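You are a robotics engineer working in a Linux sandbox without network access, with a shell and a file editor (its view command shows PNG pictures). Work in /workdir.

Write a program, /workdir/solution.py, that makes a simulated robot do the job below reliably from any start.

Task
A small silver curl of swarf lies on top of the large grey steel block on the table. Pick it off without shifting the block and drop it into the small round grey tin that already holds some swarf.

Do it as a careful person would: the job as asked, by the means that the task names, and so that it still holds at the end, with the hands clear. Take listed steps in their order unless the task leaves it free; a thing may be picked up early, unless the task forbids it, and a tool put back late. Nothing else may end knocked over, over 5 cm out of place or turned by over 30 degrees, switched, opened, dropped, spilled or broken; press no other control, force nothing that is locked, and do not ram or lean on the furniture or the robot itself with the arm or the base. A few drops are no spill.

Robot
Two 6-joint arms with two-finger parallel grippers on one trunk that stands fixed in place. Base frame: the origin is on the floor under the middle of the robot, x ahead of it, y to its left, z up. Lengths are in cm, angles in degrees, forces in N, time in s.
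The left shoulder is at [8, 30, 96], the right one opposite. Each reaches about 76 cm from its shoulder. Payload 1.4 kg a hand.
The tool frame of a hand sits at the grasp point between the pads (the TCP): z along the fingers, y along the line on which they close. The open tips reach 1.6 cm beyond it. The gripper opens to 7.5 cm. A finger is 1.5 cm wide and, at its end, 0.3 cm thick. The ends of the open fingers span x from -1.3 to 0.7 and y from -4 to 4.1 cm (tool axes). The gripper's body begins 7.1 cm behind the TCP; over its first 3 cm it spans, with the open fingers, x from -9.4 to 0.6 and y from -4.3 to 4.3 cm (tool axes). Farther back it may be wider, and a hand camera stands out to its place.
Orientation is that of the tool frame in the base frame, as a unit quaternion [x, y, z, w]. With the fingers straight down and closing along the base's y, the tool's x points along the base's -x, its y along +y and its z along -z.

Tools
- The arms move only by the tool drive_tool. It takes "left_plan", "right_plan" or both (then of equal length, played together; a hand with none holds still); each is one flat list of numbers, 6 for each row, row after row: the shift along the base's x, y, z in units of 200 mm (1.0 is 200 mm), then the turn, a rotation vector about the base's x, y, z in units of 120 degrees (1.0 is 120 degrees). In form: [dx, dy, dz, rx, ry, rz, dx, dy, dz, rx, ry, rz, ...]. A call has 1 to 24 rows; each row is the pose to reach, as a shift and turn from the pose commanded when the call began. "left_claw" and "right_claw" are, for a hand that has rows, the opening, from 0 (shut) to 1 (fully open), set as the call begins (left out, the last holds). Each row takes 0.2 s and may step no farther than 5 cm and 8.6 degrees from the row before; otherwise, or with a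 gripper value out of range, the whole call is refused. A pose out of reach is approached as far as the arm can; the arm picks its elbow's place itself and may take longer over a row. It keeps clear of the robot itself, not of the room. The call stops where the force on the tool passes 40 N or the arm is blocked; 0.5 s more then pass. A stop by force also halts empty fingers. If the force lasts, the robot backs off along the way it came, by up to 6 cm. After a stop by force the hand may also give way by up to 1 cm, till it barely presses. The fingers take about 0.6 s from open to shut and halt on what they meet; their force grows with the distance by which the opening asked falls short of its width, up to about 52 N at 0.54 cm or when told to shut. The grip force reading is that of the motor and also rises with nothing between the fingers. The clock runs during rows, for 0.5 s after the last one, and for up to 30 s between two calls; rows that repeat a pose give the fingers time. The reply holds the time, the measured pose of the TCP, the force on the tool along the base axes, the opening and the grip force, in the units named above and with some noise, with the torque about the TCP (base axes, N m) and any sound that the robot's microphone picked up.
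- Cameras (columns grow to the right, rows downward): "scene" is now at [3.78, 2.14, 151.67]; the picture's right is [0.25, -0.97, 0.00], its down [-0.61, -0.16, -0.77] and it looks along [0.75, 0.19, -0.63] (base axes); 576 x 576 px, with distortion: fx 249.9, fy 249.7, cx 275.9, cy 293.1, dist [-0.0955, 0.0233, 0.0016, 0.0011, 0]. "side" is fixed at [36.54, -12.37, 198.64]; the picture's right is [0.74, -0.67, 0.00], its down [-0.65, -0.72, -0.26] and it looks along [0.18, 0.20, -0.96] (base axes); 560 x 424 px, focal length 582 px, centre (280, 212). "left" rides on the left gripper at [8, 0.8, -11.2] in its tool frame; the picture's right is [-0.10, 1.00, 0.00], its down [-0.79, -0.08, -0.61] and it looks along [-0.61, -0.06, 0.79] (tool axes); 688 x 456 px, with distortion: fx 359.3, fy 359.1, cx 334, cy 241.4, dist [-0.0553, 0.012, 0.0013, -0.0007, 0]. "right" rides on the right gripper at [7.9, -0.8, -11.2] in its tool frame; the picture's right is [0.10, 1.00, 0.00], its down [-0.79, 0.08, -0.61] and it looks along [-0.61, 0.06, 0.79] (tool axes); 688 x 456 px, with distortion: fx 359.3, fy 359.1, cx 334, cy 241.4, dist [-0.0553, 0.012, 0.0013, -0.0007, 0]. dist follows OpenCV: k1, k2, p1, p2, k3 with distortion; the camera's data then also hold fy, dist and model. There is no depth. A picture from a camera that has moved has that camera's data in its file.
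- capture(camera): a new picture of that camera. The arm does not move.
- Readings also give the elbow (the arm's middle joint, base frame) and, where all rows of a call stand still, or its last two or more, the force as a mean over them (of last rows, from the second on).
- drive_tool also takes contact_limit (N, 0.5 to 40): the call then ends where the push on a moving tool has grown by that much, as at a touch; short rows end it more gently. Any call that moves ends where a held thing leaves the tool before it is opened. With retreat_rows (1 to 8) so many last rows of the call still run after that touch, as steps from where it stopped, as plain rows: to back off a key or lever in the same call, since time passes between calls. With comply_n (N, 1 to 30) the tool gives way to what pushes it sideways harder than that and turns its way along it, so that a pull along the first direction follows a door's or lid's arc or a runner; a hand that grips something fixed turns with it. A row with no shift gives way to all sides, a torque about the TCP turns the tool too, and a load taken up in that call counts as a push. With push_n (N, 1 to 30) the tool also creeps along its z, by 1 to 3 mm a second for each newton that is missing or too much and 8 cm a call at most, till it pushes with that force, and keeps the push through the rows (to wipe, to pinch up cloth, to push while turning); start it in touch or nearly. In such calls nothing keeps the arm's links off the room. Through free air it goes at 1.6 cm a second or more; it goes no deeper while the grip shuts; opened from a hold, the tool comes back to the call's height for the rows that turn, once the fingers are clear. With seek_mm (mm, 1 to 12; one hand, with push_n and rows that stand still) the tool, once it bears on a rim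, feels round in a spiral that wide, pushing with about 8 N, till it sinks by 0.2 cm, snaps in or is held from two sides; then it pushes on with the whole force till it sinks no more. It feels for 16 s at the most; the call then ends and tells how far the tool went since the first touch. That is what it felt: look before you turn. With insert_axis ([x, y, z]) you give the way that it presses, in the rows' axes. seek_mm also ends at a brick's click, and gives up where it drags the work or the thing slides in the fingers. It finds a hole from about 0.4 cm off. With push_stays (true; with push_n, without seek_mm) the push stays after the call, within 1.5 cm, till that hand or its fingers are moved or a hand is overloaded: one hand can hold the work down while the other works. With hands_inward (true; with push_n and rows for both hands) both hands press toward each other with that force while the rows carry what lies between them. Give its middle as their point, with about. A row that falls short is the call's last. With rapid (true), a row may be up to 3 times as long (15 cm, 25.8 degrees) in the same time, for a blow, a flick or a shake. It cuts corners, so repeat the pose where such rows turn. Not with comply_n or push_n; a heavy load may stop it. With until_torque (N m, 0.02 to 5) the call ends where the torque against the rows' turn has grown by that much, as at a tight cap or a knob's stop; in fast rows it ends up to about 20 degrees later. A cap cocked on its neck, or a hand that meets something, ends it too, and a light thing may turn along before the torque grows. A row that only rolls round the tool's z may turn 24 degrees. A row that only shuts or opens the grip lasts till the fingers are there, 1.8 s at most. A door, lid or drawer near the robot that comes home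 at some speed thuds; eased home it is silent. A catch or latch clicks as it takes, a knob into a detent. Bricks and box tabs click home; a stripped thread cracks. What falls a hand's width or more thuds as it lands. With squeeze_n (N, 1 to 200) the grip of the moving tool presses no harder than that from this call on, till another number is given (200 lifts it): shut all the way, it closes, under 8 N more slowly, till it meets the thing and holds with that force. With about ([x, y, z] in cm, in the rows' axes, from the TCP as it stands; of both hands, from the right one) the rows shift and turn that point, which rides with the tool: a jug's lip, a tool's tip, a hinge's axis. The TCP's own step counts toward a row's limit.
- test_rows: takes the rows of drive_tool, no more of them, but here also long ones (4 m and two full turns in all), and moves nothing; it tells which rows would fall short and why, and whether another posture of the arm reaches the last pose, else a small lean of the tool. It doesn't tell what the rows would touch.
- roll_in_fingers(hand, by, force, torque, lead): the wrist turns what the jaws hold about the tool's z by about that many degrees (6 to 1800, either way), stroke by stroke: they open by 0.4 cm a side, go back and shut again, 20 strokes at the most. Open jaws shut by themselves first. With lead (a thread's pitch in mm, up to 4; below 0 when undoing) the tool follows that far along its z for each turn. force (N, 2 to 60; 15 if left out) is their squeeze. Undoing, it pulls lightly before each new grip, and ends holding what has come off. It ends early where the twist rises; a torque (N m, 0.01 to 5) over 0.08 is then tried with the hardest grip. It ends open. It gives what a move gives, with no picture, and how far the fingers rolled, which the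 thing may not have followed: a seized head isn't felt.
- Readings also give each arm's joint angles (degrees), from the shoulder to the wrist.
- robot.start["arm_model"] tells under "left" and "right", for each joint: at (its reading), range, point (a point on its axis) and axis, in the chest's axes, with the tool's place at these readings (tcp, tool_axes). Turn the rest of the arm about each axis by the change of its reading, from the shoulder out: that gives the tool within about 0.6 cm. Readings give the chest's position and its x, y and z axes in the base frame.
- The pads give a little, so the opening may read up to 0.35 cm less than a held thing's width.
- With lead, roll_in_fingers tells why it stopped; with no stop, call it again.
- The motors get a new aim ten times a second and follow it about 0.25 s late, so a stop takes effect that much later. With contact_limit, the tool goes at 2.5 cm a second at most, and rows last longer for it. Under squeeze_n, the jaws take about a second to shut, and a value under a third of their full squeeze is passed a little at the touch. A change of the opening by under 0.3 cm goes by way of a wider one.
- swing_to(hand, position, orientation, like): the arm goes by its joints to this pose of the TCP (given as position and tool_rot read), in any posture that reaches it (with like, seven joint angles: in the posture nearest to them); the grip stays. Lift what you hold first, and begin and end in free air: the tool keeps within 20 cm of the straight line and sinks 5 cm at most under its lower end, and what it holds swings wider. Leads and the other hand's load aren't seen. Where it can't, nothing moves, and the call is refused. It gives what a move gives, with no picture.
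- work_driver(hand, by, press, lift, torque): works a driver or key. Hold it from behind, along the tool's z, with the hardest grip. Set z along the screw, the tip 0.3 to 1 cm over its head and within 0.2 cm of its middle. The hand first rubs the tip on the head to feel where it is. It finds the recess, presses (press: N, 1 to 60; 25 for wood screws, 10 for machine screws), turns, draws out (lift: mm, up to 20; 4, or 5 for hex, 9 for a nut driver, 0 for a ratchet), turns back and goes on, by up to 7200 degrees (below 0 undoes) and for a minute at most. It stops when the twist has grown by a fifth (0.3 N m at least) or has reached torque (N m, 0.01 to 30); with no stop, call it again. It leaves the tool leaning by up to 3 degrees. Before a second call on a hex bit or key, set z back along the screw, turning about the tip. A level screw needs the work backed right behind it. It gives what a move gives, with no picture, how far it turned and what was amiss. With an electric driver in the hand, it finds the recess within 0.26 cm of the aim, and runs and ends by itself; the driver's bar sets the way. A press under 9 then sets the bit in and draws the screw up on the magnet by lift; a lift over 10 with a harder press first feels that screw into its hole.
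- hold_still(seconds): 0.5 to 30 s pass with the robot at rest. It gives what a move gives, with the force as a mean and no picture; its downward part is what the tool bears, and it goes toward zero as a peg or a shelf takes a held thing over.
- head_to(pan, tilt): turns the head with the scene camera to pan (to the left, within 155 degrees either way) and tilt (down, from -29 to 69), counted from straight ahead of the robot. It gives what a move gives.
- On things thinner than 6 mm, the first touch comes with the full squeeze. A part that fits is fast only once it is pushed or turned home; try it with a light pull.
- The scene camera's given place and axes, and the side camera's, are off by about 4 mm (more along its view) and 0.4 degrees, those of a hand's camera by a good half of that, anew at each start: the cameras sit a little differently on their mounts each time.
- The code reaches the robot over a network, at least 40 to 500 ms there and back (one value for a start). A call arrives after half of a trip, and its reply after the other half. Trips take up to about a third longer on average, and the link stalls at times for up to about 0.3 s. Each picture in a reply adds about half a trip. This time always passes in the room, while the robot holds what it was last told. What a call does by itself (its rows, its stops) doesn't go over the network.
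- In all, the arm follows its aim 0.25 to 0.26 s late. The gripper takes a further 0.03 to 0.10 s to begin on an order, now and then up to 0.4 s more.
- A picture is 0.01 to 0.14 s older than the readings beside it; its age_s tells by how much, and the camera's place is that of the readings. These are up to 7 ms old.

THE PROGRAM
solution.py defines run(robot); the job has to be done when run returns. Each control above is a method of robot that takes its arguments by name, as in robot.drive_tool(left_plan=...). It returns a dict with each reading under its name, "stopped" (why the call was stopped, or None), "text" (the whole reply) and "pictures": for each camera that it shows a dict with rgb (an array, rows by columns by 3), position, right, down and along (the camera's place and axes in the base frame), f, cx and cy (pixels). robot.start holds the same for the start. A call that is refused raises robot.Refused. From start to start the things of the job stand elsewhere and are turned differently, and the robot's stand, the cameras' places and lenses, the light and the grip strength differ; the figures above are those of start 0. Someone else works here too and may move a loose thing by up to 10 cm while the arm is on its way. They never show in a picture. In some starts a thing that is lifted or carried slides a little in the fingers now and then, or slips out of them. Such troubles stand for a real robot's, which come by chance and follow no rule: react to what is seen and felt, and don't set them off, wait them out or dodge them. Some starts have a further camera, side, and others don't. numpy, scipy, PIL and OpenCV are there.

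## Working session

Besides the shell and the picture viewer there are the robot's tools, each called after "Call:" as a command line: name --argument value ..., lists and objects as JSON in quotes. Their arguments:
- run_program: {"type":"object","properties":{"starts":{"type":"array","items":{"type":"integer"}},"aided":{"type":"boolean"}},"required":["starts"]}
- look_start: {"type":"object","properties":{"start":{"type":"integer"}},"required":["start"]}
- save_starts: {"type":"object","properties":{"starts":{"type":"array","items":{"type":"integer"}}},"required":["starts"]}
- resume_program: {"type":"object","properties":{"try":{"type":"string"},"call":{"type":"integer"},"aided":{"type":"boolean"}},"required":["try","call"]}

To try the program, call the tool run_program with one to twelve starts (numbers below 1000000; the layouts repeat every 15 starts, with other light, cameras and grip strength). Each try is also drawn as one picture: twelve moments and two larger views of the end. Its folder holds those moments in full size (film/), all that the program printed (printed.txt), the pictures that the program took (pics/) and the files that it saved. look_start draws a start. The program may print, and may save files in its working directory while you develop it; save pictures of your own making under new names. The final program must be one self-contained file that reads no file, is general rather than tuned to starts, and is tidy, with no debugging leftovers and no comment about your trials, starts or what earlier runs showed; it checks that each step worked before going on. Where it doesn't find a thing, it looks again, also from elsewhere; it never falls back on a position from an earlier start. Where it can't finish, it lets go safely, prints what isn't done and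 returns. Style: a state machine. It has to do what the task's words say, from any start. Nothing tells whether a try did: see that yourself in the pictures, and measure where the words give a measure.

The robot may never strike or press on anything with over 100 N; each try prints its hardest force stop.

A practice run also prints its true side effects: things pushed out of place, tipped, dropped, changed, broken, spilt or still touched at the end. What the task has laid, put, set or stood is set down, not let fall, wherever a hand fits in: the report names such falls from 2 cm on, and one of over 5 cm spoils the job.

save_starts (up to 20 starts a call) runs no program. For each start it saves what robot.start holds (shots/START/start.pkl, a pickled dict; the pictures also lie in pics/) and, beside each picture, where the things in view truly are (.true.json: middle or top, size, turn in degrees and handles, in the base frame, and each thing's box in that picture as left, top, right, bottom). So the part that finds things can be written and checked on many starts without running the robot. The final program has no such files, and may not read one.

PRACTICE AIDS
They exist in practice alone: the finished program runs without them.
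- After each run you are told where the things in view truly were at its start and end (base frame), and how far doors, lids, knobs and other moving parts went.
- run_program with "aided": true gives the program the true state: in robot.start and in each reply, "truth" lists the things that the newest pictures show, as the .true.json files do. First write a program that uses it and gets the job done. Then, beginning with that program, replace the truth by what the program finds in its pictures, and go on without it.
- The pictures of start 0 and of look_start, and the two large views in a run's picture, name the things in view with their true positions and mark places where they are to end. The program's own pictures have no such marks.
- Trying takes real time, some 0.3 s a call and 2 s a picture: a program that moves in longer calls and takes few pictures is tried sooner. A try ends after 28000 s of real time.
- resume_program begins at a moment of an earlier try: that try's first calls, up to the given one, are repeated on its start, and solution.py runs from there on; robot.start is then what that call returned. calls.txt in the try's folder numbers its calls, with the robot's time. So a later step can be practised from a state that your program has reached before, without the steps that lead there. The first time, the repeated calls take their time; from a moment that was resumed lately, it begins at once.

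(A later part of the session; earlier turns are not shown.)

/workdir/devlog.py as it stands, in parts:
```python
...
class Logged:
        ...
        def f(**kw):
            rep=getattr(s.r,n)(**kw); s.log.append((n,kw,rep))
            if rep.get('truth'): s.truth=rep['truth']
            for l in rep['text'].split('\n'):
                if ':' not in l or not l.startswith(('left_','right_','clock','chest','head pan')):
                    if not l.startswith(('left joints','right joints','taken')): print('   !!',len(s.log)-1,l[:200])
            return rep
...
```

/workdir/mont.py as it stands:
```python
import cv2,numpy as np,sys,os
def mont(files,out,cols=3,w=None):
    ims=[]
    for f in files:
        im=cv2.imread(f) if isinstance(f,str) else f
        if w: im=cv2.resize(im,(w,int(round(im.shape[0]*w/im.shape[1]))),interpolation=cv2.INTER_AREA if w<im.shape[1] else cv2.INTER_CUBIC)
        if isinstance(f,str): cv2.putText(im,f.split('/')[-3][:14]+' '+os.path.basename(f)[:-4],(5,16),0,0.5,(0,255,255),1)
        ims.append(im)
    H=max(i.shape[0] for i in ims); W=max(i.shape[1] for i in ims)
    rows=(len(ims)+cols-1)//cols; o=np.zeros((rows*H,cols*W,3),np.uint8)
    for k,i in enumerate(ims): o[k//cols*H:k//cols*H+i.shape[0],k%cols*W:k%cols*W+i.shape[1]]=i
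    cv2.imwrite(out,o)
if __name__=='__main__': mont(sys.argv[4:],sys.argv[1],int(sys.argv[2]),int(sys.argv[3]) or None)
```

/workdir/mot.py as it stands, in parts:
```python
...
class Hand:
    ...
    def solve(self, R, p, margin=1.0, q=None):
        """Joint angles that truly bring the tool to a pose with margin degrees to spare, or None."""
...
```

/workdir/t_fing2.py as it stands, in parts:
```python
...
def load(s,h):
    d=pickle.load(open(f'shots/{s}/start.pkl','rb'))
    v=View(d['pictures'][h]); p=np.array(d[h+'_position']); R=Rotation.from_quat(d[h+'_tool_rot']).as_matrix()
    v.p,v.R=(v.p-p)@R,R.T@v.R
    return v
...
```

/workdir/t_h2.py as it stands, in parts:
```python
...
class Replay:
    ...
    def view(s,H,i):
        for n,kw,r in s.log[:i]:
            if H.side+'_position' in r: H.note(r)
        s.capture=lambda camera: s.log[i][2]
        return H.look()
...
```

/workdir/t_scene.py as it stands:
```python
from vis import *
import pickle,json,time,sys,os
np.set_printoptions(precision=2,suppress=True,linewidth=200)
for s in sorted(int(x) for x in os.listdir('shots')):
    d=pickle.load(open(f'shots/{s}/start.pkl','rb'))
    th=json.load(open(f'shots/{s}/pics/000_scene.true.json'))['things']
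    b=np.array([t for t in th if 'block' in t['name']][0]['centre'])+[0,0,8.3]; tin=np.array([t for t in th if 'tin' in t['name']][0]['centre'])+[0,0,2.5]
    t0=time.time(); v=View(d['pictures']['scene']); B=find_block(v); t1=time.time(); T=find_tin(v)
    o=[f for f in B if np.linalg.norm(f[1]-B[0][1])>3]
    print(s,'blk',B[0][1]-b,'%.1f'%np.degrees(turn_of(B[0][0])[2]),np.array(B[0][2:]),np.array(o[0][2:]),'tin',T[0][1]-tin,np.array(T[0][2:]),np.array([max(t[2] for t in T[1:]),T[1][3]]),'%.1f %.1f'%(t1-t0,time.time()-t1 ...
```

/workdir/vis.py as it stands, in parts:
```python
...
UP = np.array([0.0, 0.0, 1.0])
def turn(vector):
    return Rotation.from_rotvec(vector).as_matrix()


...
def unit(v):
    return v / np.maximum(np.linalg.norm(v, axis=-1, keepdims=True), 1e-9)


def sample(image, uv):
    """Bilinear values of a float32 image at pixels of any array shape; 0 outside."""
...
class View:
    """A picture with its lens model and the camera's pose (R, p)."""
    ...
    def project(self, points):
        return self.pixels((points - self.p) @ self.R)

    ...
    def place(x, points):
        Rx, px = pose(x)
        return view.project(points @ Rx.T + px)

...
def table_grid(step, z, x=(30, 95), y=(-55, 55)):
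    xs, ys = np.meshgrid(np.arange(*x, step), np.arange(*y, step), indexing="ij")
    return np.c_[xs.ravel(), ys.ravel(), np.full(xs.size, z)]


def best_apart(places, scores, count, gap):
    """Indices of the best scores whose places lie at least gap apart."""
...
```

```bash
cd /workdir && for d in runs/008_*; do echo $d; ls $d/pics | tr '\n' ' '; echo; cat $d/out.txt | tail -22; done | cut -c1-220
```

```text
runs/008_start17
000_left.json 000_left.png 000_right.json 000_right.png 000_scene.json 000_scene.png 000_side.json 000_side.png 001_scene.json 001_scene.png 005_left.json 005_left.png 007_left.json 007_left.png 009_scene.json 009_scene.
  go [ 0.19  0.14 -1.  ] [ 1.   1.  -0.3] F [-10.1   4.6  -5.9] w 4.61 
fix 9 0.82 [ 0.41  0.79 -1.97] [ 3.42  3.97 -1.97]
  go [ 0.22 -0.07 -1.05] [ 0.5  1.1 -0. ] F [ 9.  -4.   3.5] w 4.61 
fix 11 0.96 [ 0.36  0.61 -1.94] [ 3.35  3.99 -1.97]
  go [0.07 0.04 0.28] [-0.3 -0.4 -0.1] F [ 6.7 -3.7  3.2] w 4.61 
fix 13 0.78 [ 0.38  0.7  -1.9 ] [ 3.34  4.   -1.97]
   miss [0.06 0.13 0.06]
grip 2.32 14.3
fix 16 0.76 [ 0.38  0.7  -1.9 ] [ 3.39  4.01 -1.96]
  go [0.05 0.16 0.04] [-0.2 -0.3 -0.2] F [-2.6  0.8 -1.1] w 2.32 
fix 18 0.99 [ 0.4   0.74 -1.76] [ 3.35  4.02 -1.96]
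tin pitch 44
  go [-0.02  0.1   1.1 ] [-1.  -0.9 -0.3] F [-3.3  2.8 -0.2] w 2.32 
   !! 21 heard: thud
  go [-0.31  0.02  0.61] [-0.5 -0.6 -0.3] F [ 1.8 -1.4  2.8] w 3.52 
DROPPED at [ 65.25   1.81 108.87] [([66.1, 1.8, 90.5], -103.0, 0), ([66.1, 1.8, 90.5], -103.0, 0)]
  go [-0.08  0.03  0.23] [-0.2  0.5 -0.1] F [-4.1  2.5 -2.7] w 3.52 
look 35 [ 56.24  -3.38 112.36] [ 0.63  0.04 -0.78]
  go [0.08 0.06 0.49] [ 0.  -0.4  0.7] F [-5.7  2.8 -4.1] w 3.52 
look 35 [ 62.55  -3.01 104.61] [ 0.63  0.04 -0.78]
  go [-0.07 -0.06  0.8 ] [-0.5 -0.4  0.2] F [-11.6   4.   -4.4] w 3.52 
pitch 40
runs/008_start19
000_left.json 000_left.png 000_right.json 000_right.png 000_scene.json 000_scene.png 000_side.json 000_side.png 001_scene.json 001_scene.png 005_left.json 005_left.png 008_left.json 008_left.png 009_scene.json 009_scene.
  go [-0.13  0.05  0.35] [ 0.2  0.1 -0. ] F [ 5.2 -3.5  3.2] w 4.61 
fix 11 0.99 [-0.22 -0.36  0.08] [-2.37  0.18  1.25]
  go [ 0.09 -0.06  0.42] [-0.1 -0.6  0.2] F [ 6.9 -3.6  4.7] w 4.61 
fix 13 0.95 [-0.17 -0.21  0.08] [-2.4   0.2   1.25]
   miss [0.19 0.12 0.04]
grip 2.3 14.3
fix 16 0.93 [-0.17 -0.19  0.11] [-2.44  0.24  1.24]
  go [-0.01 -0.22 -0.58] [ 0.5  0.6 -0.3] F [-4.5  5.4 -3.3] w 2.3 
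fix 18 0.99 [-0.17 -0.24  0.13] [-2.48  0.28  1.22]
tin pitch 26
  go [-0.23 -0.33 -0.37] [ 0.5  0.6 -0.3] F [-0.8  1.1 -0.9] w 2.3 
   !! 21 heard: thud
  go [-0.25 -0.26 -0.16] [0.2 0.1 0.1] F [ 1.9 -1.   4.1] w 3.52 
DROPPED at [ 54.6   -6.08 109.03] [([56.2, -6.5, 90.5], -69.0, 0), ([56.2, -6.5, 90.5], -69.0, 0)]
  go [ 0.04 -0.12 -0.3 ] [ 0.1  0.5 -0.6] F [-0.4  0.   1.5] w 3.52 
look 35 [ 45.12  -9.86 112.59] [ 0.63 -0.08 -0.78]
  go [-0.26 -0.18 -0.39] [-0.1  0.4 -0.4] F [-6.   3.7 -3.4] w 3.52 
look 35 [ 51.39 -10.67 104.84] [ 0.63 -0.08 -0.78]
  go [0.08 0.04 0.91] [-0.8 -1.  -0.4] F [-0.5  0.1  1.2] w 3.52 
pitch 44
  go [-0.23  0.4  -0.17] [ 1.   1.2 -0.4] F [-9.3  6.9 -4. ] w 3.52 
  go [ 0.07 -0.13  0.09] [ 0.1 -0.2 -0.1] F [ 6.6 -6.   3.2] w 3.52 
runs/008_start20
000_left.json 000_left.png 000_right.json 000_right.png 000_scene.json 000_scene.png 000_side.json 000_side.png 001_scene.json 001_scene.png 005_left.json 005_left.png 008_left.json 008_left.png 009_scene.json 009_scene.
grip 2.31 14.8
fix 16 0.90 [-0.21 -0.26 -0.03] [ 0.24  0.14 -0.33]
  go [-0.07  0.05 -0.31] [ 0.4  0.3 -0.5] F [-4.   3.8 -4.4] w 2.31 
fix 18 0.97 [-0.18 -0.04  0.1 ] [ 0.11  0.51 -0.07]
tin pitch 56
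  go [-0.24 -0.02  0.52] [-0.5 -0.5  0.2] F [ 2.9 -3.6  1.9] w 2.31 
   !! 21 heard: thud
  go [-0.4   0.04  0.84] [-0.3 -1.3 -0.1] F [ 0.4 -1.5 -1.1] w 3.52 
DROPPED at [ 44.1   -2.96 109.25] [([67.2, -9.4, 90.5], -110.0, 0), ([67.2, -9.4, 90.5], -110.0, 0)]
  go [-0.06 -0.06  0.35] [-0.4 -0.5 -0.2] F [-5.   3.6 -3.1] w 3.52 
look 25 [ 54.2  -10.1  111.56] [ 0.7  -0.15 -0.7 ]
  go [-0.13  0.17  0.37] [ 0.5 -0.2  0.6] F [-4.8  2.  -2.1] w 3.52 
look 20 [ 60.55 -10.58 104.27] [ 0.74 -0.2  -0.65]
  go [-0.3  -0.02  0.58] [-0.1 -0.4 -0.2] F [-5.8  2.9 -0.4] w 3.52 
pitch 20
   !! 31 the left wrist leant on something, up to 15 N
   !! 31 stops so far: 1
   !! 31 stopped in row 15 (left hand): the arm was blocked (hand on something outside); the commanded pose is now the measured one
  go [ 0.89 -0.17  3.07] [-13.    3.    1.9] F [ 3.6 -2.7  1.6] w 3.52 stopped in row 15 (left hand): the arm was blocked (hand on something outside); the commanded pose is now the measured one
   !! 33 the left forearm leant on something, up to 13 N
   !! 33 stops so far: 1
  go [0.69 0.94 6.77] [-2.6 -4.8  1.3] F [-8.7  7.6  6.7] w 3.52 
runs/008_start25
000_left.json 000_left.png 000_right.json 000_right.png 000_scene.json 000_scene.png 000_side.json 000_side.png 001_scene.json 001_scene.png 005_left.json 005_left.png 008_left.json 008_left.png 009_scene.json 009_scene.
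  go [-0.01  0.29 -0.06] [-0.2 -0.   0.2] F [-8.1  3.2 -2.4] w 4.61 
fix 9 0.99 [-1.14 -0.56  0.92] [ 2.12 -2.88 -0.41]
  go [-0.03 -0.07  0.38] [-0.1 -0.1 -0.1] F [ 5.7 -3.   3.5] w 4.61 
fix 11 0.95 [-1.13 -0.53  0.89] [ 2.08 -2.83 -0.41]
  go [0.09 0.03 0.43] [-0.3 -1.   0.3] F [ 5.4 -3.2  3.1] w 4.61 
fix 13 0.94 [-1.12 -0.53  0.85] [ 2.03 -2.78 -0.38]
   miss [0.16 0.   0.07]
grip 2.32 14.5
fix 16 0.90 [-1.12 -0.5   0.88] [ 2.   -2.74 -0.37]
  go [ 0.02 -0.02 -0.27] [0.1 0.4 0.5] F [-4.9  3.2 -2.8] w 2.32 
fix 18 0.96 [-1.06 -0.27  0.91] [ 2.13 -2.75 -0.36]
tin pitch 34
  go [-0.1  -0.02 -0.24] [-0.2  0.3  0.5] F [-9.5  5.3 -6. ] w 2.32 
   !! 21 heard: thud, thud
  go [-0.21  0.12  0.21] [ 0.4 -0.3  0.3] F [ 1.2 -1.5  0.3] w 3.51 
DROPPED at [ 61.27   1.64 108.87] [([39.6, 7.2, 90.5], -74.0, 90), ([39.6, 7.2, 90.5], -74.0, 90)]
  go [-0.3   0.05  0.35] [-0.2 -0.4 -0.3] F [ 2.1 -0.3  1.4] w 3.51 
look 55 [ 32.82  -2.9  112.65] [ 0.48  0.18 -0.86]
  go [ 0.03 -0.03  0.02] [0.3 0.1 0.2] F [-3.5  3.5 -4.3] w 3.51 
look 55 [ 37.59  -1.14 104.04] [ 0.48  0.18 -0.86]
  go [0.11 0.15 0.04] [0.5 0.  0.5] F [-0.3  0.4  1.2] w 3.51 
pitch 80
runs/008_start27
000_left.json 000_left.png 000_right.json 000_right.png 000_scene.json 000_scene.png 000_side.json 000_side.png 001_scene.json 001_scene.png 005_left.json 005_left.png 007_left.json 007_left.png 008_scene.json 008_scene.
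fix 11 0.97 [-0.23 -0.18  0.23] [ 2.16 -0.38 -1.94]
  go [0.01 0.02 0.33] [-0.1 -0.4 -0.1] F [ 4.3 -1.6  2.8] w 4.58 
fix 13 0.95 [-0.18 -0.07  0.24] [ 2.14 -0.42 -1.83]
   miss [0.06 0.12 0.05]
grip 2.31 14.5
fix 16 0.96 [-0.17 -0.1   0.23] [ 2.22 -0.42 -1.78]
  go [-0.01 -0.15 -0.04] [ 0.2  0.5 -0.2] F [-4.   3.1 -3.7] w 2.31 
fix 18 0.98 [-0.18 -0.06  0.34] [ 2.13 -0.37 -1.76]
tin pitch 60
  go [-0.27 -0.02 -0.05] [ 0.4  0.4 -0.4] F [ 4.6 -2.3  2.4] w 2.31 
   !! 21 heard: thud
  go [-0.06  0.03  0.18] [-0.1 -0.  -0.5] F [ 0.1 -1.5 -2.8] w 3.53 
DROPPED at [ 46.95   6.45 109.3 ] [([87.4, -5.6, 90.5], -3.0, 180), ([87.4, -5.6, 90.5], -3.0, 180)]
UNREACHABLE [ 71.12   1.52 116.  ]
look 5 [ 69.83  -3.63 107.36] [ 0.86 -0.18 -0.48]
   !! 26 the left forearm leant on something, up to 8 N
  go [-0.27  0.59  3.7 ] [-1.4 -3.5  0.1] F [-6.4  4.   6.2] w 3.53 
look -5 [ 77.07  -4.03 101.07] [ 0.91 -0.24 -0.34]
UNREACHABLE [ 77.07  -4.03 101.07]
pitch 12
UNREACHABLE [84.36 -4.15 97.93]
UNREACHABLE [86.36 -5.15 93.93]
runs/008_start29
000_left.json 000_left.png 000_right.json 000_right.png 000_scene.json 000_scene.png 000_side.json 000_side.png 001_scene.json 001_scene.png 005_left.json 005_left.png 008_left.json 008_left.png 009_scene.json 009_scene.
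fix 13 0.91 [ 0.1   0.51 -1.42] [ 2.99  4.23 -1.72]
   miss [0.1  0.08 0.02]
grip 2.32 15.5
fix 16 0.89 [ 0.15  0.49 -1.37] [ 3.    4.22 -1.71]
  go [ 0.11 -0.02  0.  ] [-0.4  0.3 -0.1] F [-4.4  3.7 -4.7] w 2.32 
fix 18 0.99 [ 0.1   0.61 -1.25] [ 2.96  4.4  -1.54]
tin pitch 46
  go [-0.   -0.05 -0.  ] [-0.3  0.3  0.2] F [ 2.4 -2.1  0.9] w 2.32 
   !! 21 heard: thud
  go [ 0.01 -0.01  0.27] [-0.3 -0.  -0.3] F [-1.1  0.1 -3.9] w 3.53 
DROPPED at [ 45.99   0.74 109.28] [([67.7, -3.8, 90.5], -150.0, 0), ([67.7, -3.8, 90.5], -150.0, 0)]
  go [ 0.13 -0.11 -0.  ] [ 0.1  0.8 -0.3] F [0.5 0.1 0.6] w 3.53 
look 30 [ 56.31  -7.02 112.1 ] [ 0.67 -0.05 -0.74]
  go [ 0.51 -0.14  0.05] [ 0.1 -0.6  0.2] F [-4.4  2.7 -2.1] w 3.53 
look 25 [ 62.29  -6.57 104.53] [ 0.71 -0.1  -0.7 ]
   !! 29 the left wrist leant on something, up to 4 N
  go [ 0.24 -0.11 -0.71] [0.2 0.9 0. ] F [ 1.6 -1.7  2.7] w 3.53 
pitch 30
   !! 31 the left wrist leant on something, up to 9 N
  go [-0.16 -0.44 -1.95] [-0.3  1.3  1.7] F [ 8.3 -5.3  0.8] w 3.53 
   !! 33 the left forearm leant on something, up to 9 N
  go [ 0.02 -0.41  2.63] [-0.9 -3.1 -0. ] F [-8.2  3.1  2.4] w 3.53 
```

```bash
cd /workdir && python3 - <<'E'
import glob
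from mont import mont
fs=[]
for d in sorted(glob.glob('runs/008_*')):
    l=sorted(glob.glob(d+'/pics/*_left.png')); 
    sc=sorted(glob.glob(d+'/pics/*_scene.png'))[-1]
    n=int(sc.split('/')[-1][:3])
    l=[f for f in l if int(f.split('/')[-1][:3])>n]
    fs+= l[:2]
mont(fs,'view/a.png',3,560)
print(fs)
E
```

```text
['runs/008_start17/pics/034_left.png', 'runs/008_start17/pics/036_left.png', 'runs/008_start19/pics/034_left.png', 'runs/008_start19/pics/036_left.png', 'runs/008_start20/pics/034_left.png', 'runs/008_start20/pics/036_left.png', 'runs/008_start25/pics/034_left.png', 'runs/008_start25/pics/036_left.png', 'runs/008_start27/pics/031_left.png', 'runs/008_start27/pics/033_left.png', 'runs/008_start29/pics/035_left.png', 'runs/008_start29/pics/037_left.png']
```

View /workdir/view/a.png

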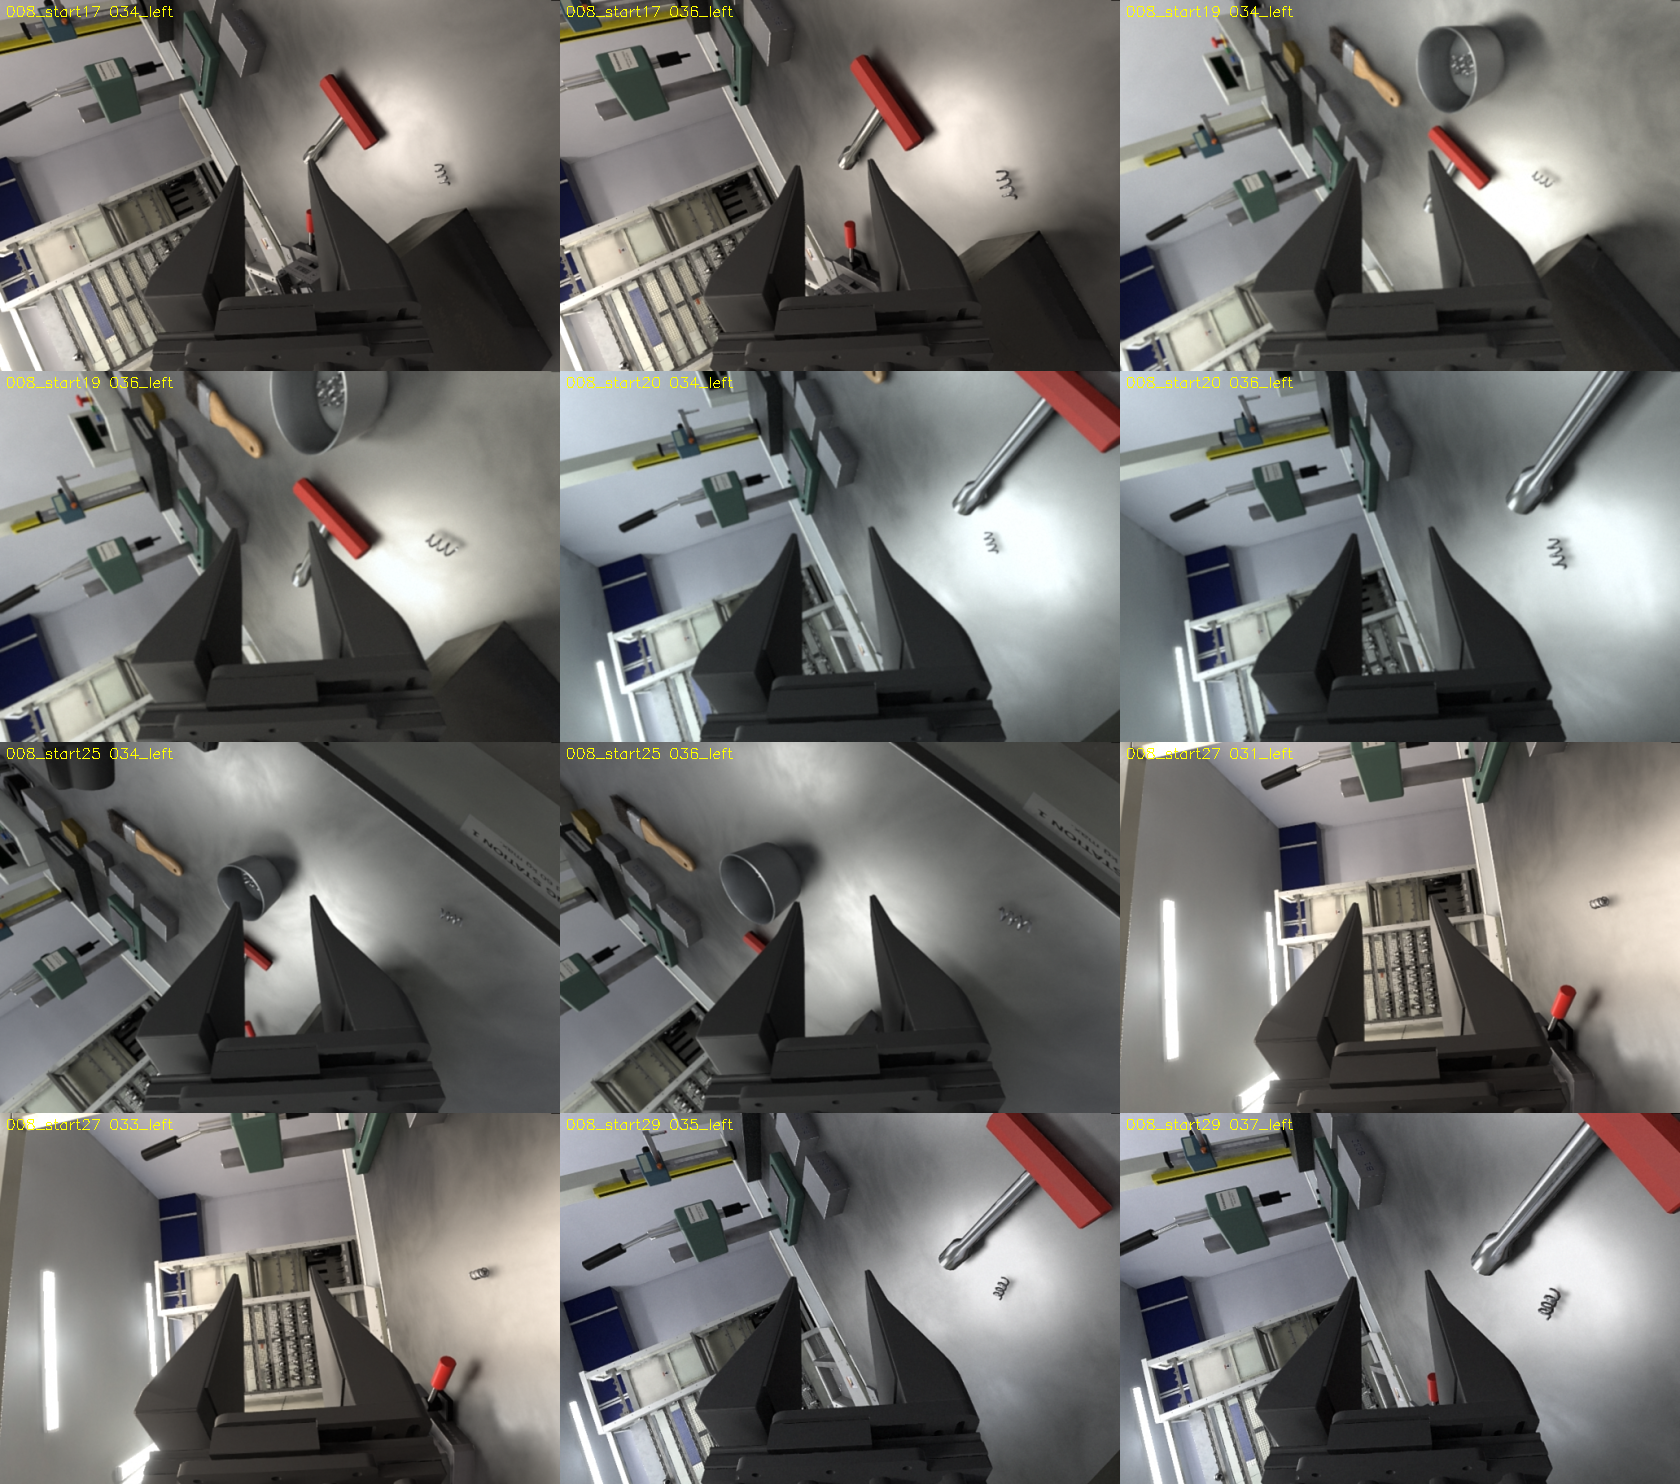

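```bash
cd /workdir && python3 - <<'E'
from t_h2 import *
D=pickle.load(open('blockviews.pkl','rb'))
ims=[d['rgb'][...,::-1].copy() for r,k,d,pb in D[:12]]
mont(ims,'view/a.png',4,480)
E
python3 t_scene.py | cut -c1-170
```

```text
0 blk [ 0.56  0.14 -0.44] -0.3 [0.98 0.53] [0.71 0.38] tin [-0.25 -0.02  0.  ] [0.69 0.5 ] [0.72 0.33] 1.3 0.4
1 blk [-0.04 -0.33 -0.45] -1.1 [0.98 0.51] [0.63 0.28] tin [-0.51 -0.55 -0.01] [0.78 0.47] [0.6  0.37] 1.0 0.6
2 blk [0.74 0.18 0.4 ] 0.1 [0.98 0.55] [0.69 0.31] tin [ 1.03 -0.15 -0.02] [0.7  0.53] [0.72 0.34] 1.1 0.4
3 blk [-0.23 -0.3  -0.18] 0.2 [0.96 0.55] [0.7  0.35] tin [-0.36 -0.47 -0.02] [0.68 0.57] [0.66 0.34] 1.1 0.5
4 blk [ 0.83 -0.13 -0.5 ] 1.0 [0.95 0.5 ] [0.64 0.3 ] tin [ 0.99 -0.54 -0.01] [0.88 0.52] [0.66 0.32] 1.1 0.6
5 blk [ 0.62 -0.08 -0.67] -0.2 [0.94 0.53] [0.7  0.31] tin [-0.17 -0.1   0.  ] [0.63 0.45] [0.69 0.3 ] 1.2 0.6
6 blk [0.17 0.07 0.08] 0.2 [0.98 0.58] [0.61 0.32] tin [-0.28 -0.11  0.01] [0.76 0.52] [0.75 0.33] 1.2 0.5
7 blk [ 0.47  0.42 -0.12] 0.5 [0.96 0.52] [0.65 0.36] tin [0.03 0.23 0.01] [0.85 0.53] [0.56 0.31] 1.1 0.6
8 blk [ 0.59 -0.08 -0.29] -0.5 [0.97 0.58] [0.6  0.29] tin [-0.08 -0.26  0.01] [0.64 0.46] [0.65 0.32] 1.0 0.4
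9 blk [ 0.4  -0.52 -1.01] -0.3 [0.97 0.55] [0.6  0.29] tin [-0.19 -0.78 -0.  ] [0.65 0.53] [0.69 0.36] 1.1 0.5
10 blk [ 0.06 -0.16 -0.44] 0.7 [0.96 0.52] [0.7  0.36] tin [-0.39 -0.22 -0.01] [0.66 0.51] [0.64 0.33] 1.0 0.5
11 blk [0.69 0.81 0.03] -0.0 [0.99 0.55] [0.69 0.32] tin [ 0.85  0.43 -0.01] [0.85 0.51] [0.61 0.36] 1.2 0.7
12 blk [0.95 0.4  0.31] -0.1 [0.98 0.54] [0.64 0.34] tin [ 1.16 -0.09 -0.01] [0.71 0.52] [0.7  0.36] 1.1 0.5
13 blk [ 1.29 -0.01 -0.39] 0.5 [0.98 0.53] [0.7  0.39] tin [ 0.54 -0.18  0.  ] [0.69 0.54] [0.7  0.35] 1.4 0.5
14 blk [0.89 0.29 0.01] -0.1 [0.96 0.54] [0.58 0.3 ] tin [ 0.76 -0.09 -0.01] [0.57 0.54] [0.64 0.35] 1.4 0.7
15 blk [1.13 0.97 0.45] 0.4 [0.98 0.51] [0.75 0.35] tin [1.22 0.74 0.  ] [0.72 0.49] [0.72 0.34] 1.2 0.5
16 blk [ 0.96 -0.34 -0.04] -0.0 [0.98 0.56] [0.68 0.34] tin [ 1.28 -0.72 -0.01] [0.82 0.51] [0.72 0.37] 1.2 0.6
17 blk [ 1.18  0.25 -0.14] -0.4 [0.97 0.57] [0.67 0.32] tin [ 1.1  -0.03 -0.01] [0.69 0.51] [0.58 0.34] 1.2 0.5
18 blk [0.3  0.24 0.18] 0.7 [0.98 0.56] [0.79 0.36] tin [-0.03 -0.25 -0.  ] [0.63 0.51] [0.76 0.32] 1.3 0.6
19 blk [ 0.1  -0.02  0.03] -0.1 [0.94 0.53] [0.57 0.29] tin [-0.58 -0.14  0.01] [0.72 0.54] [0.63 0.34] 1.2 0.6
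```

View /workdir/view/a.png

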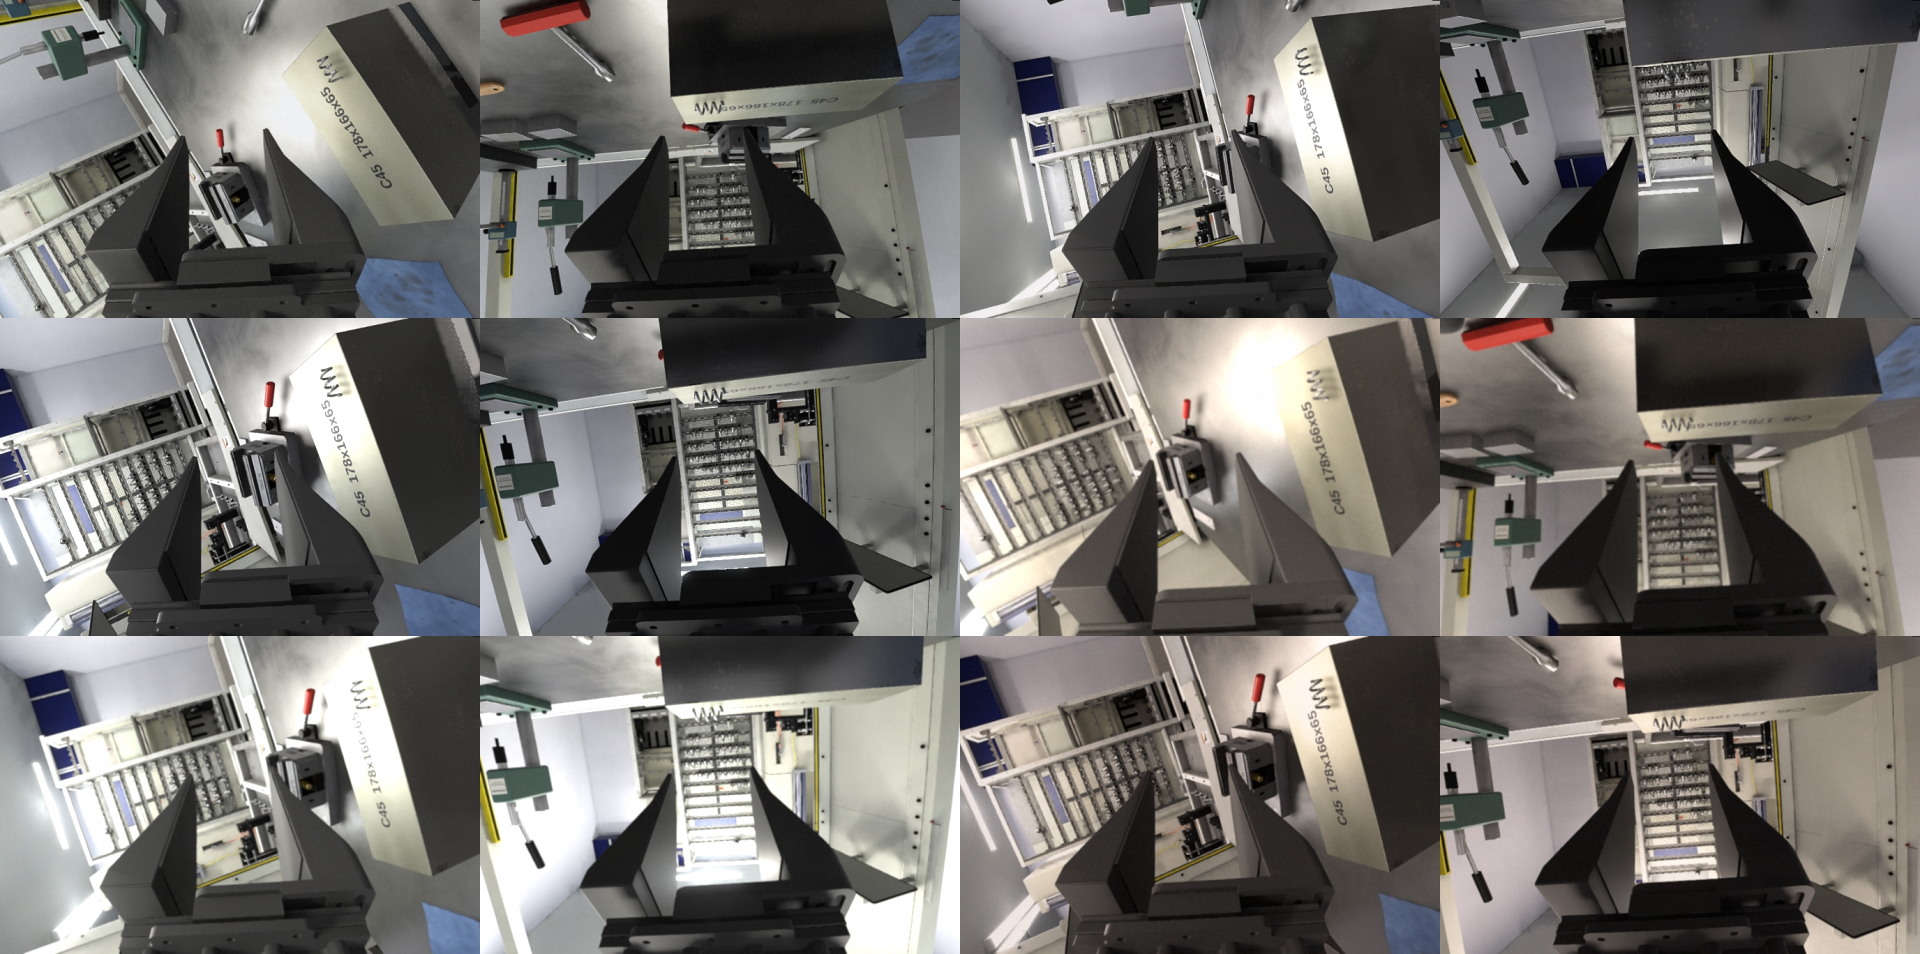

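```bash
cd /workdir && cat > curl.py <<'E'


def helix(yaw, phase):
    """The curl's wire about its middle, with its axis turned by yaw from the base's y."""
    t = np.linspace(-0.5, 0.5, 100)
    a = 2 * np.pi * CURL_TURNS * t + phase
    return np.c_[CURL_RADIUS * np.sin(a), CURL_LENGTH * t, CURL_RADIUS * np.cos(a)] @ turn(yaw * UP).T


def wire_map(view, scale):
    """How much each pixel stands out as a thin line, darker ones counting more; scale is pixels per cm."""
    grey = cv2.GaussianBlur(view.grey, (0, 0), 0.6)
    ground = cv2.medianBlur(np.uint8(np.clip((grey - 2.4) * 79, 0, 255)), 2 * int(0.8 * scale) + 1) / 79 + 2.4
    contrast = np.maximum(ground - grey, LIGHT * (grey - ground)).astype(np.float32)
    return np.tanh(contrast / SAT) * view.free


def match_curl(view, wires, place, radius):
    """The best match of the curl's outline within radius of a place: (score, middle, yaw)."""
    centre = view.project(place)
    J = (view.project(place + 0.1 * np.eye(3)) - centre) / 0.1
    scale = np.linalg.norm(J, 2)
    half, slack = int(1.6 * scale) + 2, np.ceil(radius * np.linalg.norm(J[:2], axis=0)).astype(int)
    patch = cv2.getRectSubPix(wires, tuple(int(n) for n in 2 * (half + slack) + 1), tuple(centre))

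    def score(yaw, phase):
        drawn = np.zeros((2 * half + 1,) * 2, np.uint8)
        cv2.polylines(drawn, [np.int32((helix(yaw, phase) @ J + half) * 16)], False, 255,
                      max(1, round(0.09 * scale)), cv2.LINE_AA, 4)
        drawn = cv2.GaussianBlur(drawn.astype(np.float32), (0, 0), 0.6 + 0.02 * scale)
        _, best, _, at = cv2.minMaxLoc(cv2.matchTemplate(patch, drawn, cv2.TM_CCOEFF_NORMED))
        return best, yaw, phase, at

    best = max(score(yaw, phase) for yaw in np.radians(np.arange(-90, 90, 12)) for phase in np.arange(6) * np.pi / 3)
    for step in (1, 0.5):
        best = max(score(best[1] + 0.1 * step * i, best[2] + 0.5 * step * j) for i in (-1, 0, 1) for j in (-1, 0, 1))
    middle = place.copy()
    for _ in range(3):
        middle[:2] += np.linalg.solve(J[:2].T, centre + best[3] - slack - view.project(middle))
    return best[0], middle, best[1]


def find_curl(view, places, count):
    """Curl matches about the most wiry-looking of the places, best first."""
    uv = view.project(places)
    places = places[sample(view.free, uv) > 0.99]
    scale = view.f[0] / np.median((places - view.p) @ view.R[:, 2])
    wires = wire_map(view, scale)
    busy = sample(cv2.GaussianBlur(wires, (0, 0), 0.5 * scale), view.project(places))
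    return sorted((match_curl(view, wires, places[i], 1.3) for i in best_apart(places, busy, count, 1.8)), key=lambda m: -m[0])
E
cat > t_curl.py <<'E'
from t_h2 import *
import time,glob,os
CURL_RADIUS,CURL_LENGTH,CURL_TURNS,CURL_HEIGHT=0.4,2.25,3.25,0.55
LIGHT=float(sys.argv[1]); SAT=float(sys.argv[2])
exec(open('curl.py').read())
for r,k,d,pb in pickle.load(open('blockviews.pkl','rb')):
    v=View.__new__(View); v.__dict__=d
    if k!=int(sys.argv[3]): continue
    c=pb+[-1.7,-6,.55]
    places=pb+table_grid(.25,.55,(-2.75,2.8),(-8.4,8.5))
    t0=time.time(); M=find_curl(v,places,16)
    ok=[m for m in M if np.linalg.norm(m[1]-c)<1.5]; no=[m for m in M if np.linalg.norm(m[1]-c)>2.5]
    el=np.degrees(np.arcsin(unit(v.p-c)[2]))
    print(r[-8:],k,'el %2.0f'%el,*(('%.2f'%ok[0][0],ok[0][1]-c,'%.0f'%np.degrees(ok[0][2])) if ok else ('none',)),'false %.2f'%no[0][0],'%.1fs'%(time.time()-t0))
E
python3 t_curl.py 0.5 0.4 0; python3 t_curl.py 0.5 0.4 1
```

```text
6_start5 0 el 56 0.68 [ 0.01 -0.11  0.  ] 0 false 0.65 2.1s
6_start7 0 el 36 0.84 [ 0.04 -0.13  0.  ] 3 false 0.65 2.1s
7_start0 0 el 44 0.84 [ 0.04 -0.14  0.  ] 3 false 0.67 1.9s
7_start1 0 el 56 0.57 [ 0.05 -0.1   0.  ] 3 false 0.72 1.7s
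_start10 0 el 41 0.88 [ 0.04 -0.13  0.  ] 3 false 0.70 1.4s
_start11 0 el 46 0.79 [ 0.06 -0.11  0.  ] 0 false 0.68 1.4s
_start12 0 el 57 0.61 [ 0.05 -0.04  0.  ] 3 false 0.71 1.6s
_start13 0 el 43 0.82 [ 0.04 -0.16  0.  ] 3 false 0.69 1.5s
7_start2 0 el 41 0.82 [ 0.02 -0.1   0.  ] 3 false 0.74 1.6s
7_start3 0 el 42 0.81 [ 0.07 -0.14  0.  ] 3 false 0.65 1.8s
7_start4 0 el 50 0.76 [ 0.01 -0.13  0.  ] 3 false 0.67 1.8s
7_start6 0 el 49 0.74 [ 0.08 -0.02  0.  ] 3 false 0.71 1.9s
7_start8 0 el 56 0.69 [ 0.02 -0.07  0.  ] 0 false 0.66 2.0s
7_start9 0 el 51 0.74 [ 0.06 -0.02  0.  ] -0 false 0.64 2.0s
6_start5 1 el 23 0.46 [-0.24  0.08  0.  ] 9 false 0.58 1.5s
6_start7 1 el -1 none false 0.47 1.7s
7_start0 1 el  9 0.35 [0.55 0.   0.  ] 3 false 0.43 1.6s
7_start1 1 el 25 0.44 [-0.39  0.1   0.  ] 12 false 0.73 1.6s
_start10 1 el  9 none false 0.50 1.5s
_start11 1 el 14 0.25 [ 0.23 -0.04  0.  ] 0 false 0.46 1.5s
_start12 1 el 28 0.76 [ 0.03 -0.13  0.  ] 3 false 0.63 1.5s
_start13 1 el  7 none false 0.66 1.6s
7_start2 1 el  6 none false 0.68 1.6s
7_start3 1 el 11 0.32 [-0.65 -0.1   0.  ] 9 false 0.47 1.6s
7_start4 1 el 10 0.39 [-0.32  0.05  0.  ] 3 false 0.47 1.5s
7_start6 1 el 17 0.24 [-0.39  0.14  0.  ] 12 false 0.35 1.4s
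7_start8 1 el 25 0.58 [-0.14  0.02  0.  ] 6 false 0.59 1.5s
7_start9 1 el 18 0.56 [-0.44  0.09  0.  ] 9 false 0.43 1.3s
```

```bash
cd /workdir && cat > t_curl2.py <<'E'
from t_h2 import *
CURL_RADIUS,CURL_LENGTH,CURL_TURNS,CURL_HEIGHT=0.4,2.25,3.25,0.55
LIGHT=.5; SAT=.4
exec(open('curl.py').read())
ims=[]
for r,k,d,pb in pickle.load(open('blockviews.pkl','rb')):
    v=View.__new__(View); v.__dict__=d
    if k!=0 or r[-2:] not in ('t5','t1','12','t8','t2','t9'): continue
    c=pb+[-1.7,-6,.55]
    places=pb+table_grid(.25,.55,(-2.75,2.8),(-8.4,8.5))
    M=find_curl(v,places,16)
    ok=[m for m in M if np.linalg.norm(m[1]-c)<1.5][0]; no=[m for m in M if np.linalg.norm(m[1]-c)>2.5][0]
    w=wire_map(v,17)
    for m in (ok,no):
        u=tuple(v.project(m[1]))
        a=cv2.resize(cv2.getRectSubPix(v.rgb[...,::-1].copy(),(80,80),u),None,fx=3,fy=3,interpolation=cv2.INTER_CUBIC)
        b=cv2.resize(cv2.getRectSubPix(np.uint8(w*255),(80,80),u),None,fx=3,fy=3,interpolation=cv2.INTER_CUBIC)
        cv2.putText(a,'%.2f %.0f'%(m[0],np.degrees(m[2])),(3,14),0,.5,(0,0,255))
        ims+=[a,np.dstack([b]*3)]
mont(ims,'view/a.png',8)
E
python3 t_curl2.py
```

```text
(no output)
```

View /workdir/view/a.png

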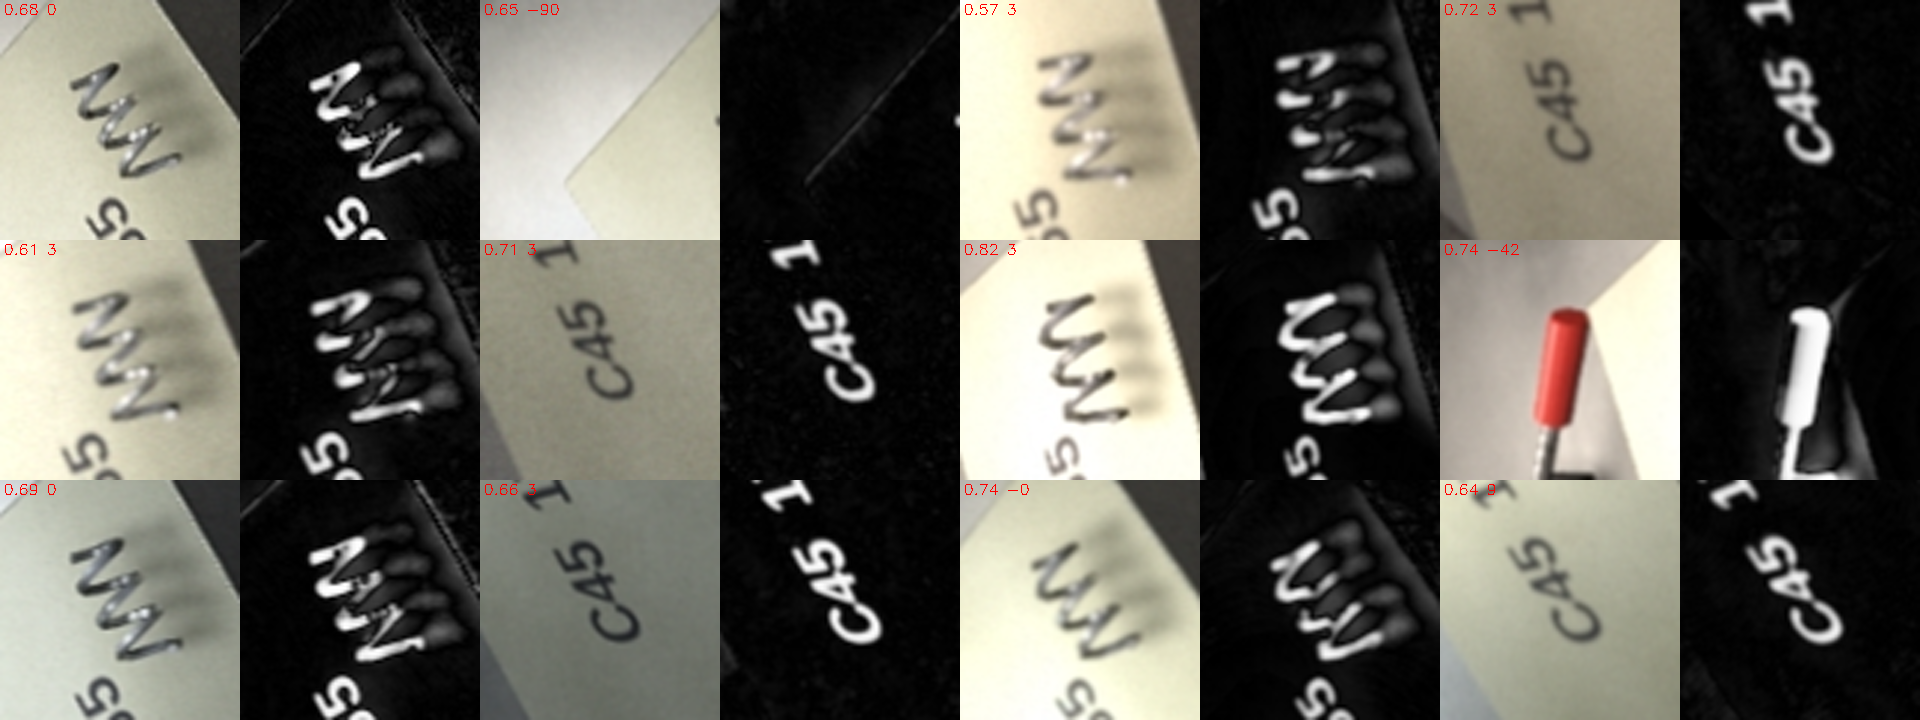

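```bash
cd /workdir && python3 - <<'E'
s=open('curl.py').read()
s=s.replace("""        drawn = cv2.GaussianBlur(drawn.astype(np.float32), (0, 0), 0.6 + 0.02 * scale)
""","""        drawn = detail(cv2.GaussianBlur(drawn.astype(np.float32), (0, 0), 0.6 + 0.02 * scale))
""")
s=s.replace("""    patch = cv2.getRectSubPix(wires, tuple(int(n) for n in 2 * (half + slack) + 1), tuple(centre))
""","""
    def detail(image):
        return image - HP * cv2.GaussianBlur(image, (0, 0), SIG * scale)

    patch = detail(cv2.getRectSubPix(wires, tuple(int(n) for n in 2 * (half + slack) + 1), tuple(centre)))
""")
open('curl.py','w').write(s)
E
cat > t_curl.py <<'E'
from t_h2 import *
import time,glob,os
CURL_RADIUS,CURL_LENGTH,CURL_TURNS,CURL_HEIGHT=0.4,2.25,3.25,0.55
LIGHT,SAT,HP,SIG=map(float,sys.argv[1:5])
exec(open('curl.py').read())
T,F=[],[]
for r,k,d,pb in pickle.load(open('blockviews.pkl','rb')):
    v=View.__new__(View); v.__dict__=d
    if k!=0: continue
    c=pb+[-1.7,-6,.55]
    places=pb+table_grid(.25,.55,(-2.75,2.8),(-8.4,8.5))
    t0=time.time(); M=find_curl(v,places,10)
    ok=[m for m in M if np.linalg.norm(m[1]-c)<.4]; no=[m for m in M if np.linalg.norm(m[1]-c)>2.5]
    T.append(ok[0][0] if ok else 0); F.append(no[0][0])
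print(sys.argv[1:]);print(np.array(T)); print(np.array(F))
E
for a in "0.5 0.4 1 0.2" "0.5 0.4 1 0.13" "0.8 0.2 1 0.2" "0.8 0.2 1 0.13" "0 0.4 1 0.15"; do python3 t_curl.py $a; done
```

```text
['0.5', '0.4', '1', '0.2']
[0.62 0.8  0.79 0.56 0.83 0.73 0.59 0.77 0.79 0.76 0.7  0.68 0.63 0.67]
[0.39 0.35 0.32 0.42 0.37 0.34 0.42 0.32 0.36 0.31 0.33 0.39 0.37 0.33]
['0.5', '0.4', '1', '0.13']
[0.6  0.78 0.76 0.53 0.81 0.71 0.56 0.75 0.76 0.74 0.66 0.67 0.6  0.64]
[0.36 0.3  0.3  0.37 0.3  0.32 0.36 0.3  0.32 0.3  0.31 0.34 0.33 0.32]
['0.8', '0.2', '1', '0.2']
[0.56 0.64 0.68 0.49 0.84 0.57 0.54 0.63 0.67 0.62 0.58 0.5  0.56 0.54]
[0.4  0.34 0.33 0.42 0.37 0.35 0.42 0.31 0.33 0.31 0.33 0.37 0.35 0.33]
['0.8', '0.2', '1', '0.13']
[0.55 0.63 0.65 0.47 0.81 0.55 0.51 0.6  0.65 0.6  0.56 0.48 0.53 0.52]
[0.37 0.29 0.32 0.38 0.31 0.32 0.36 0.28 0.29 0.3  0.31 0.36 0.32 0.33]
['0', '0.4', '1', '0.15']
[0.64 0.81 0.8  0.58 0.81 0.8  0.6  0.78 0.81 0.78 0.73 0.75 0.66 0.72]
[0.38 0.32 0.31 0.38 0.32 0.32 0.39 0.32 0.34 0.31 0.32 0.35 0.33 0.34]
```

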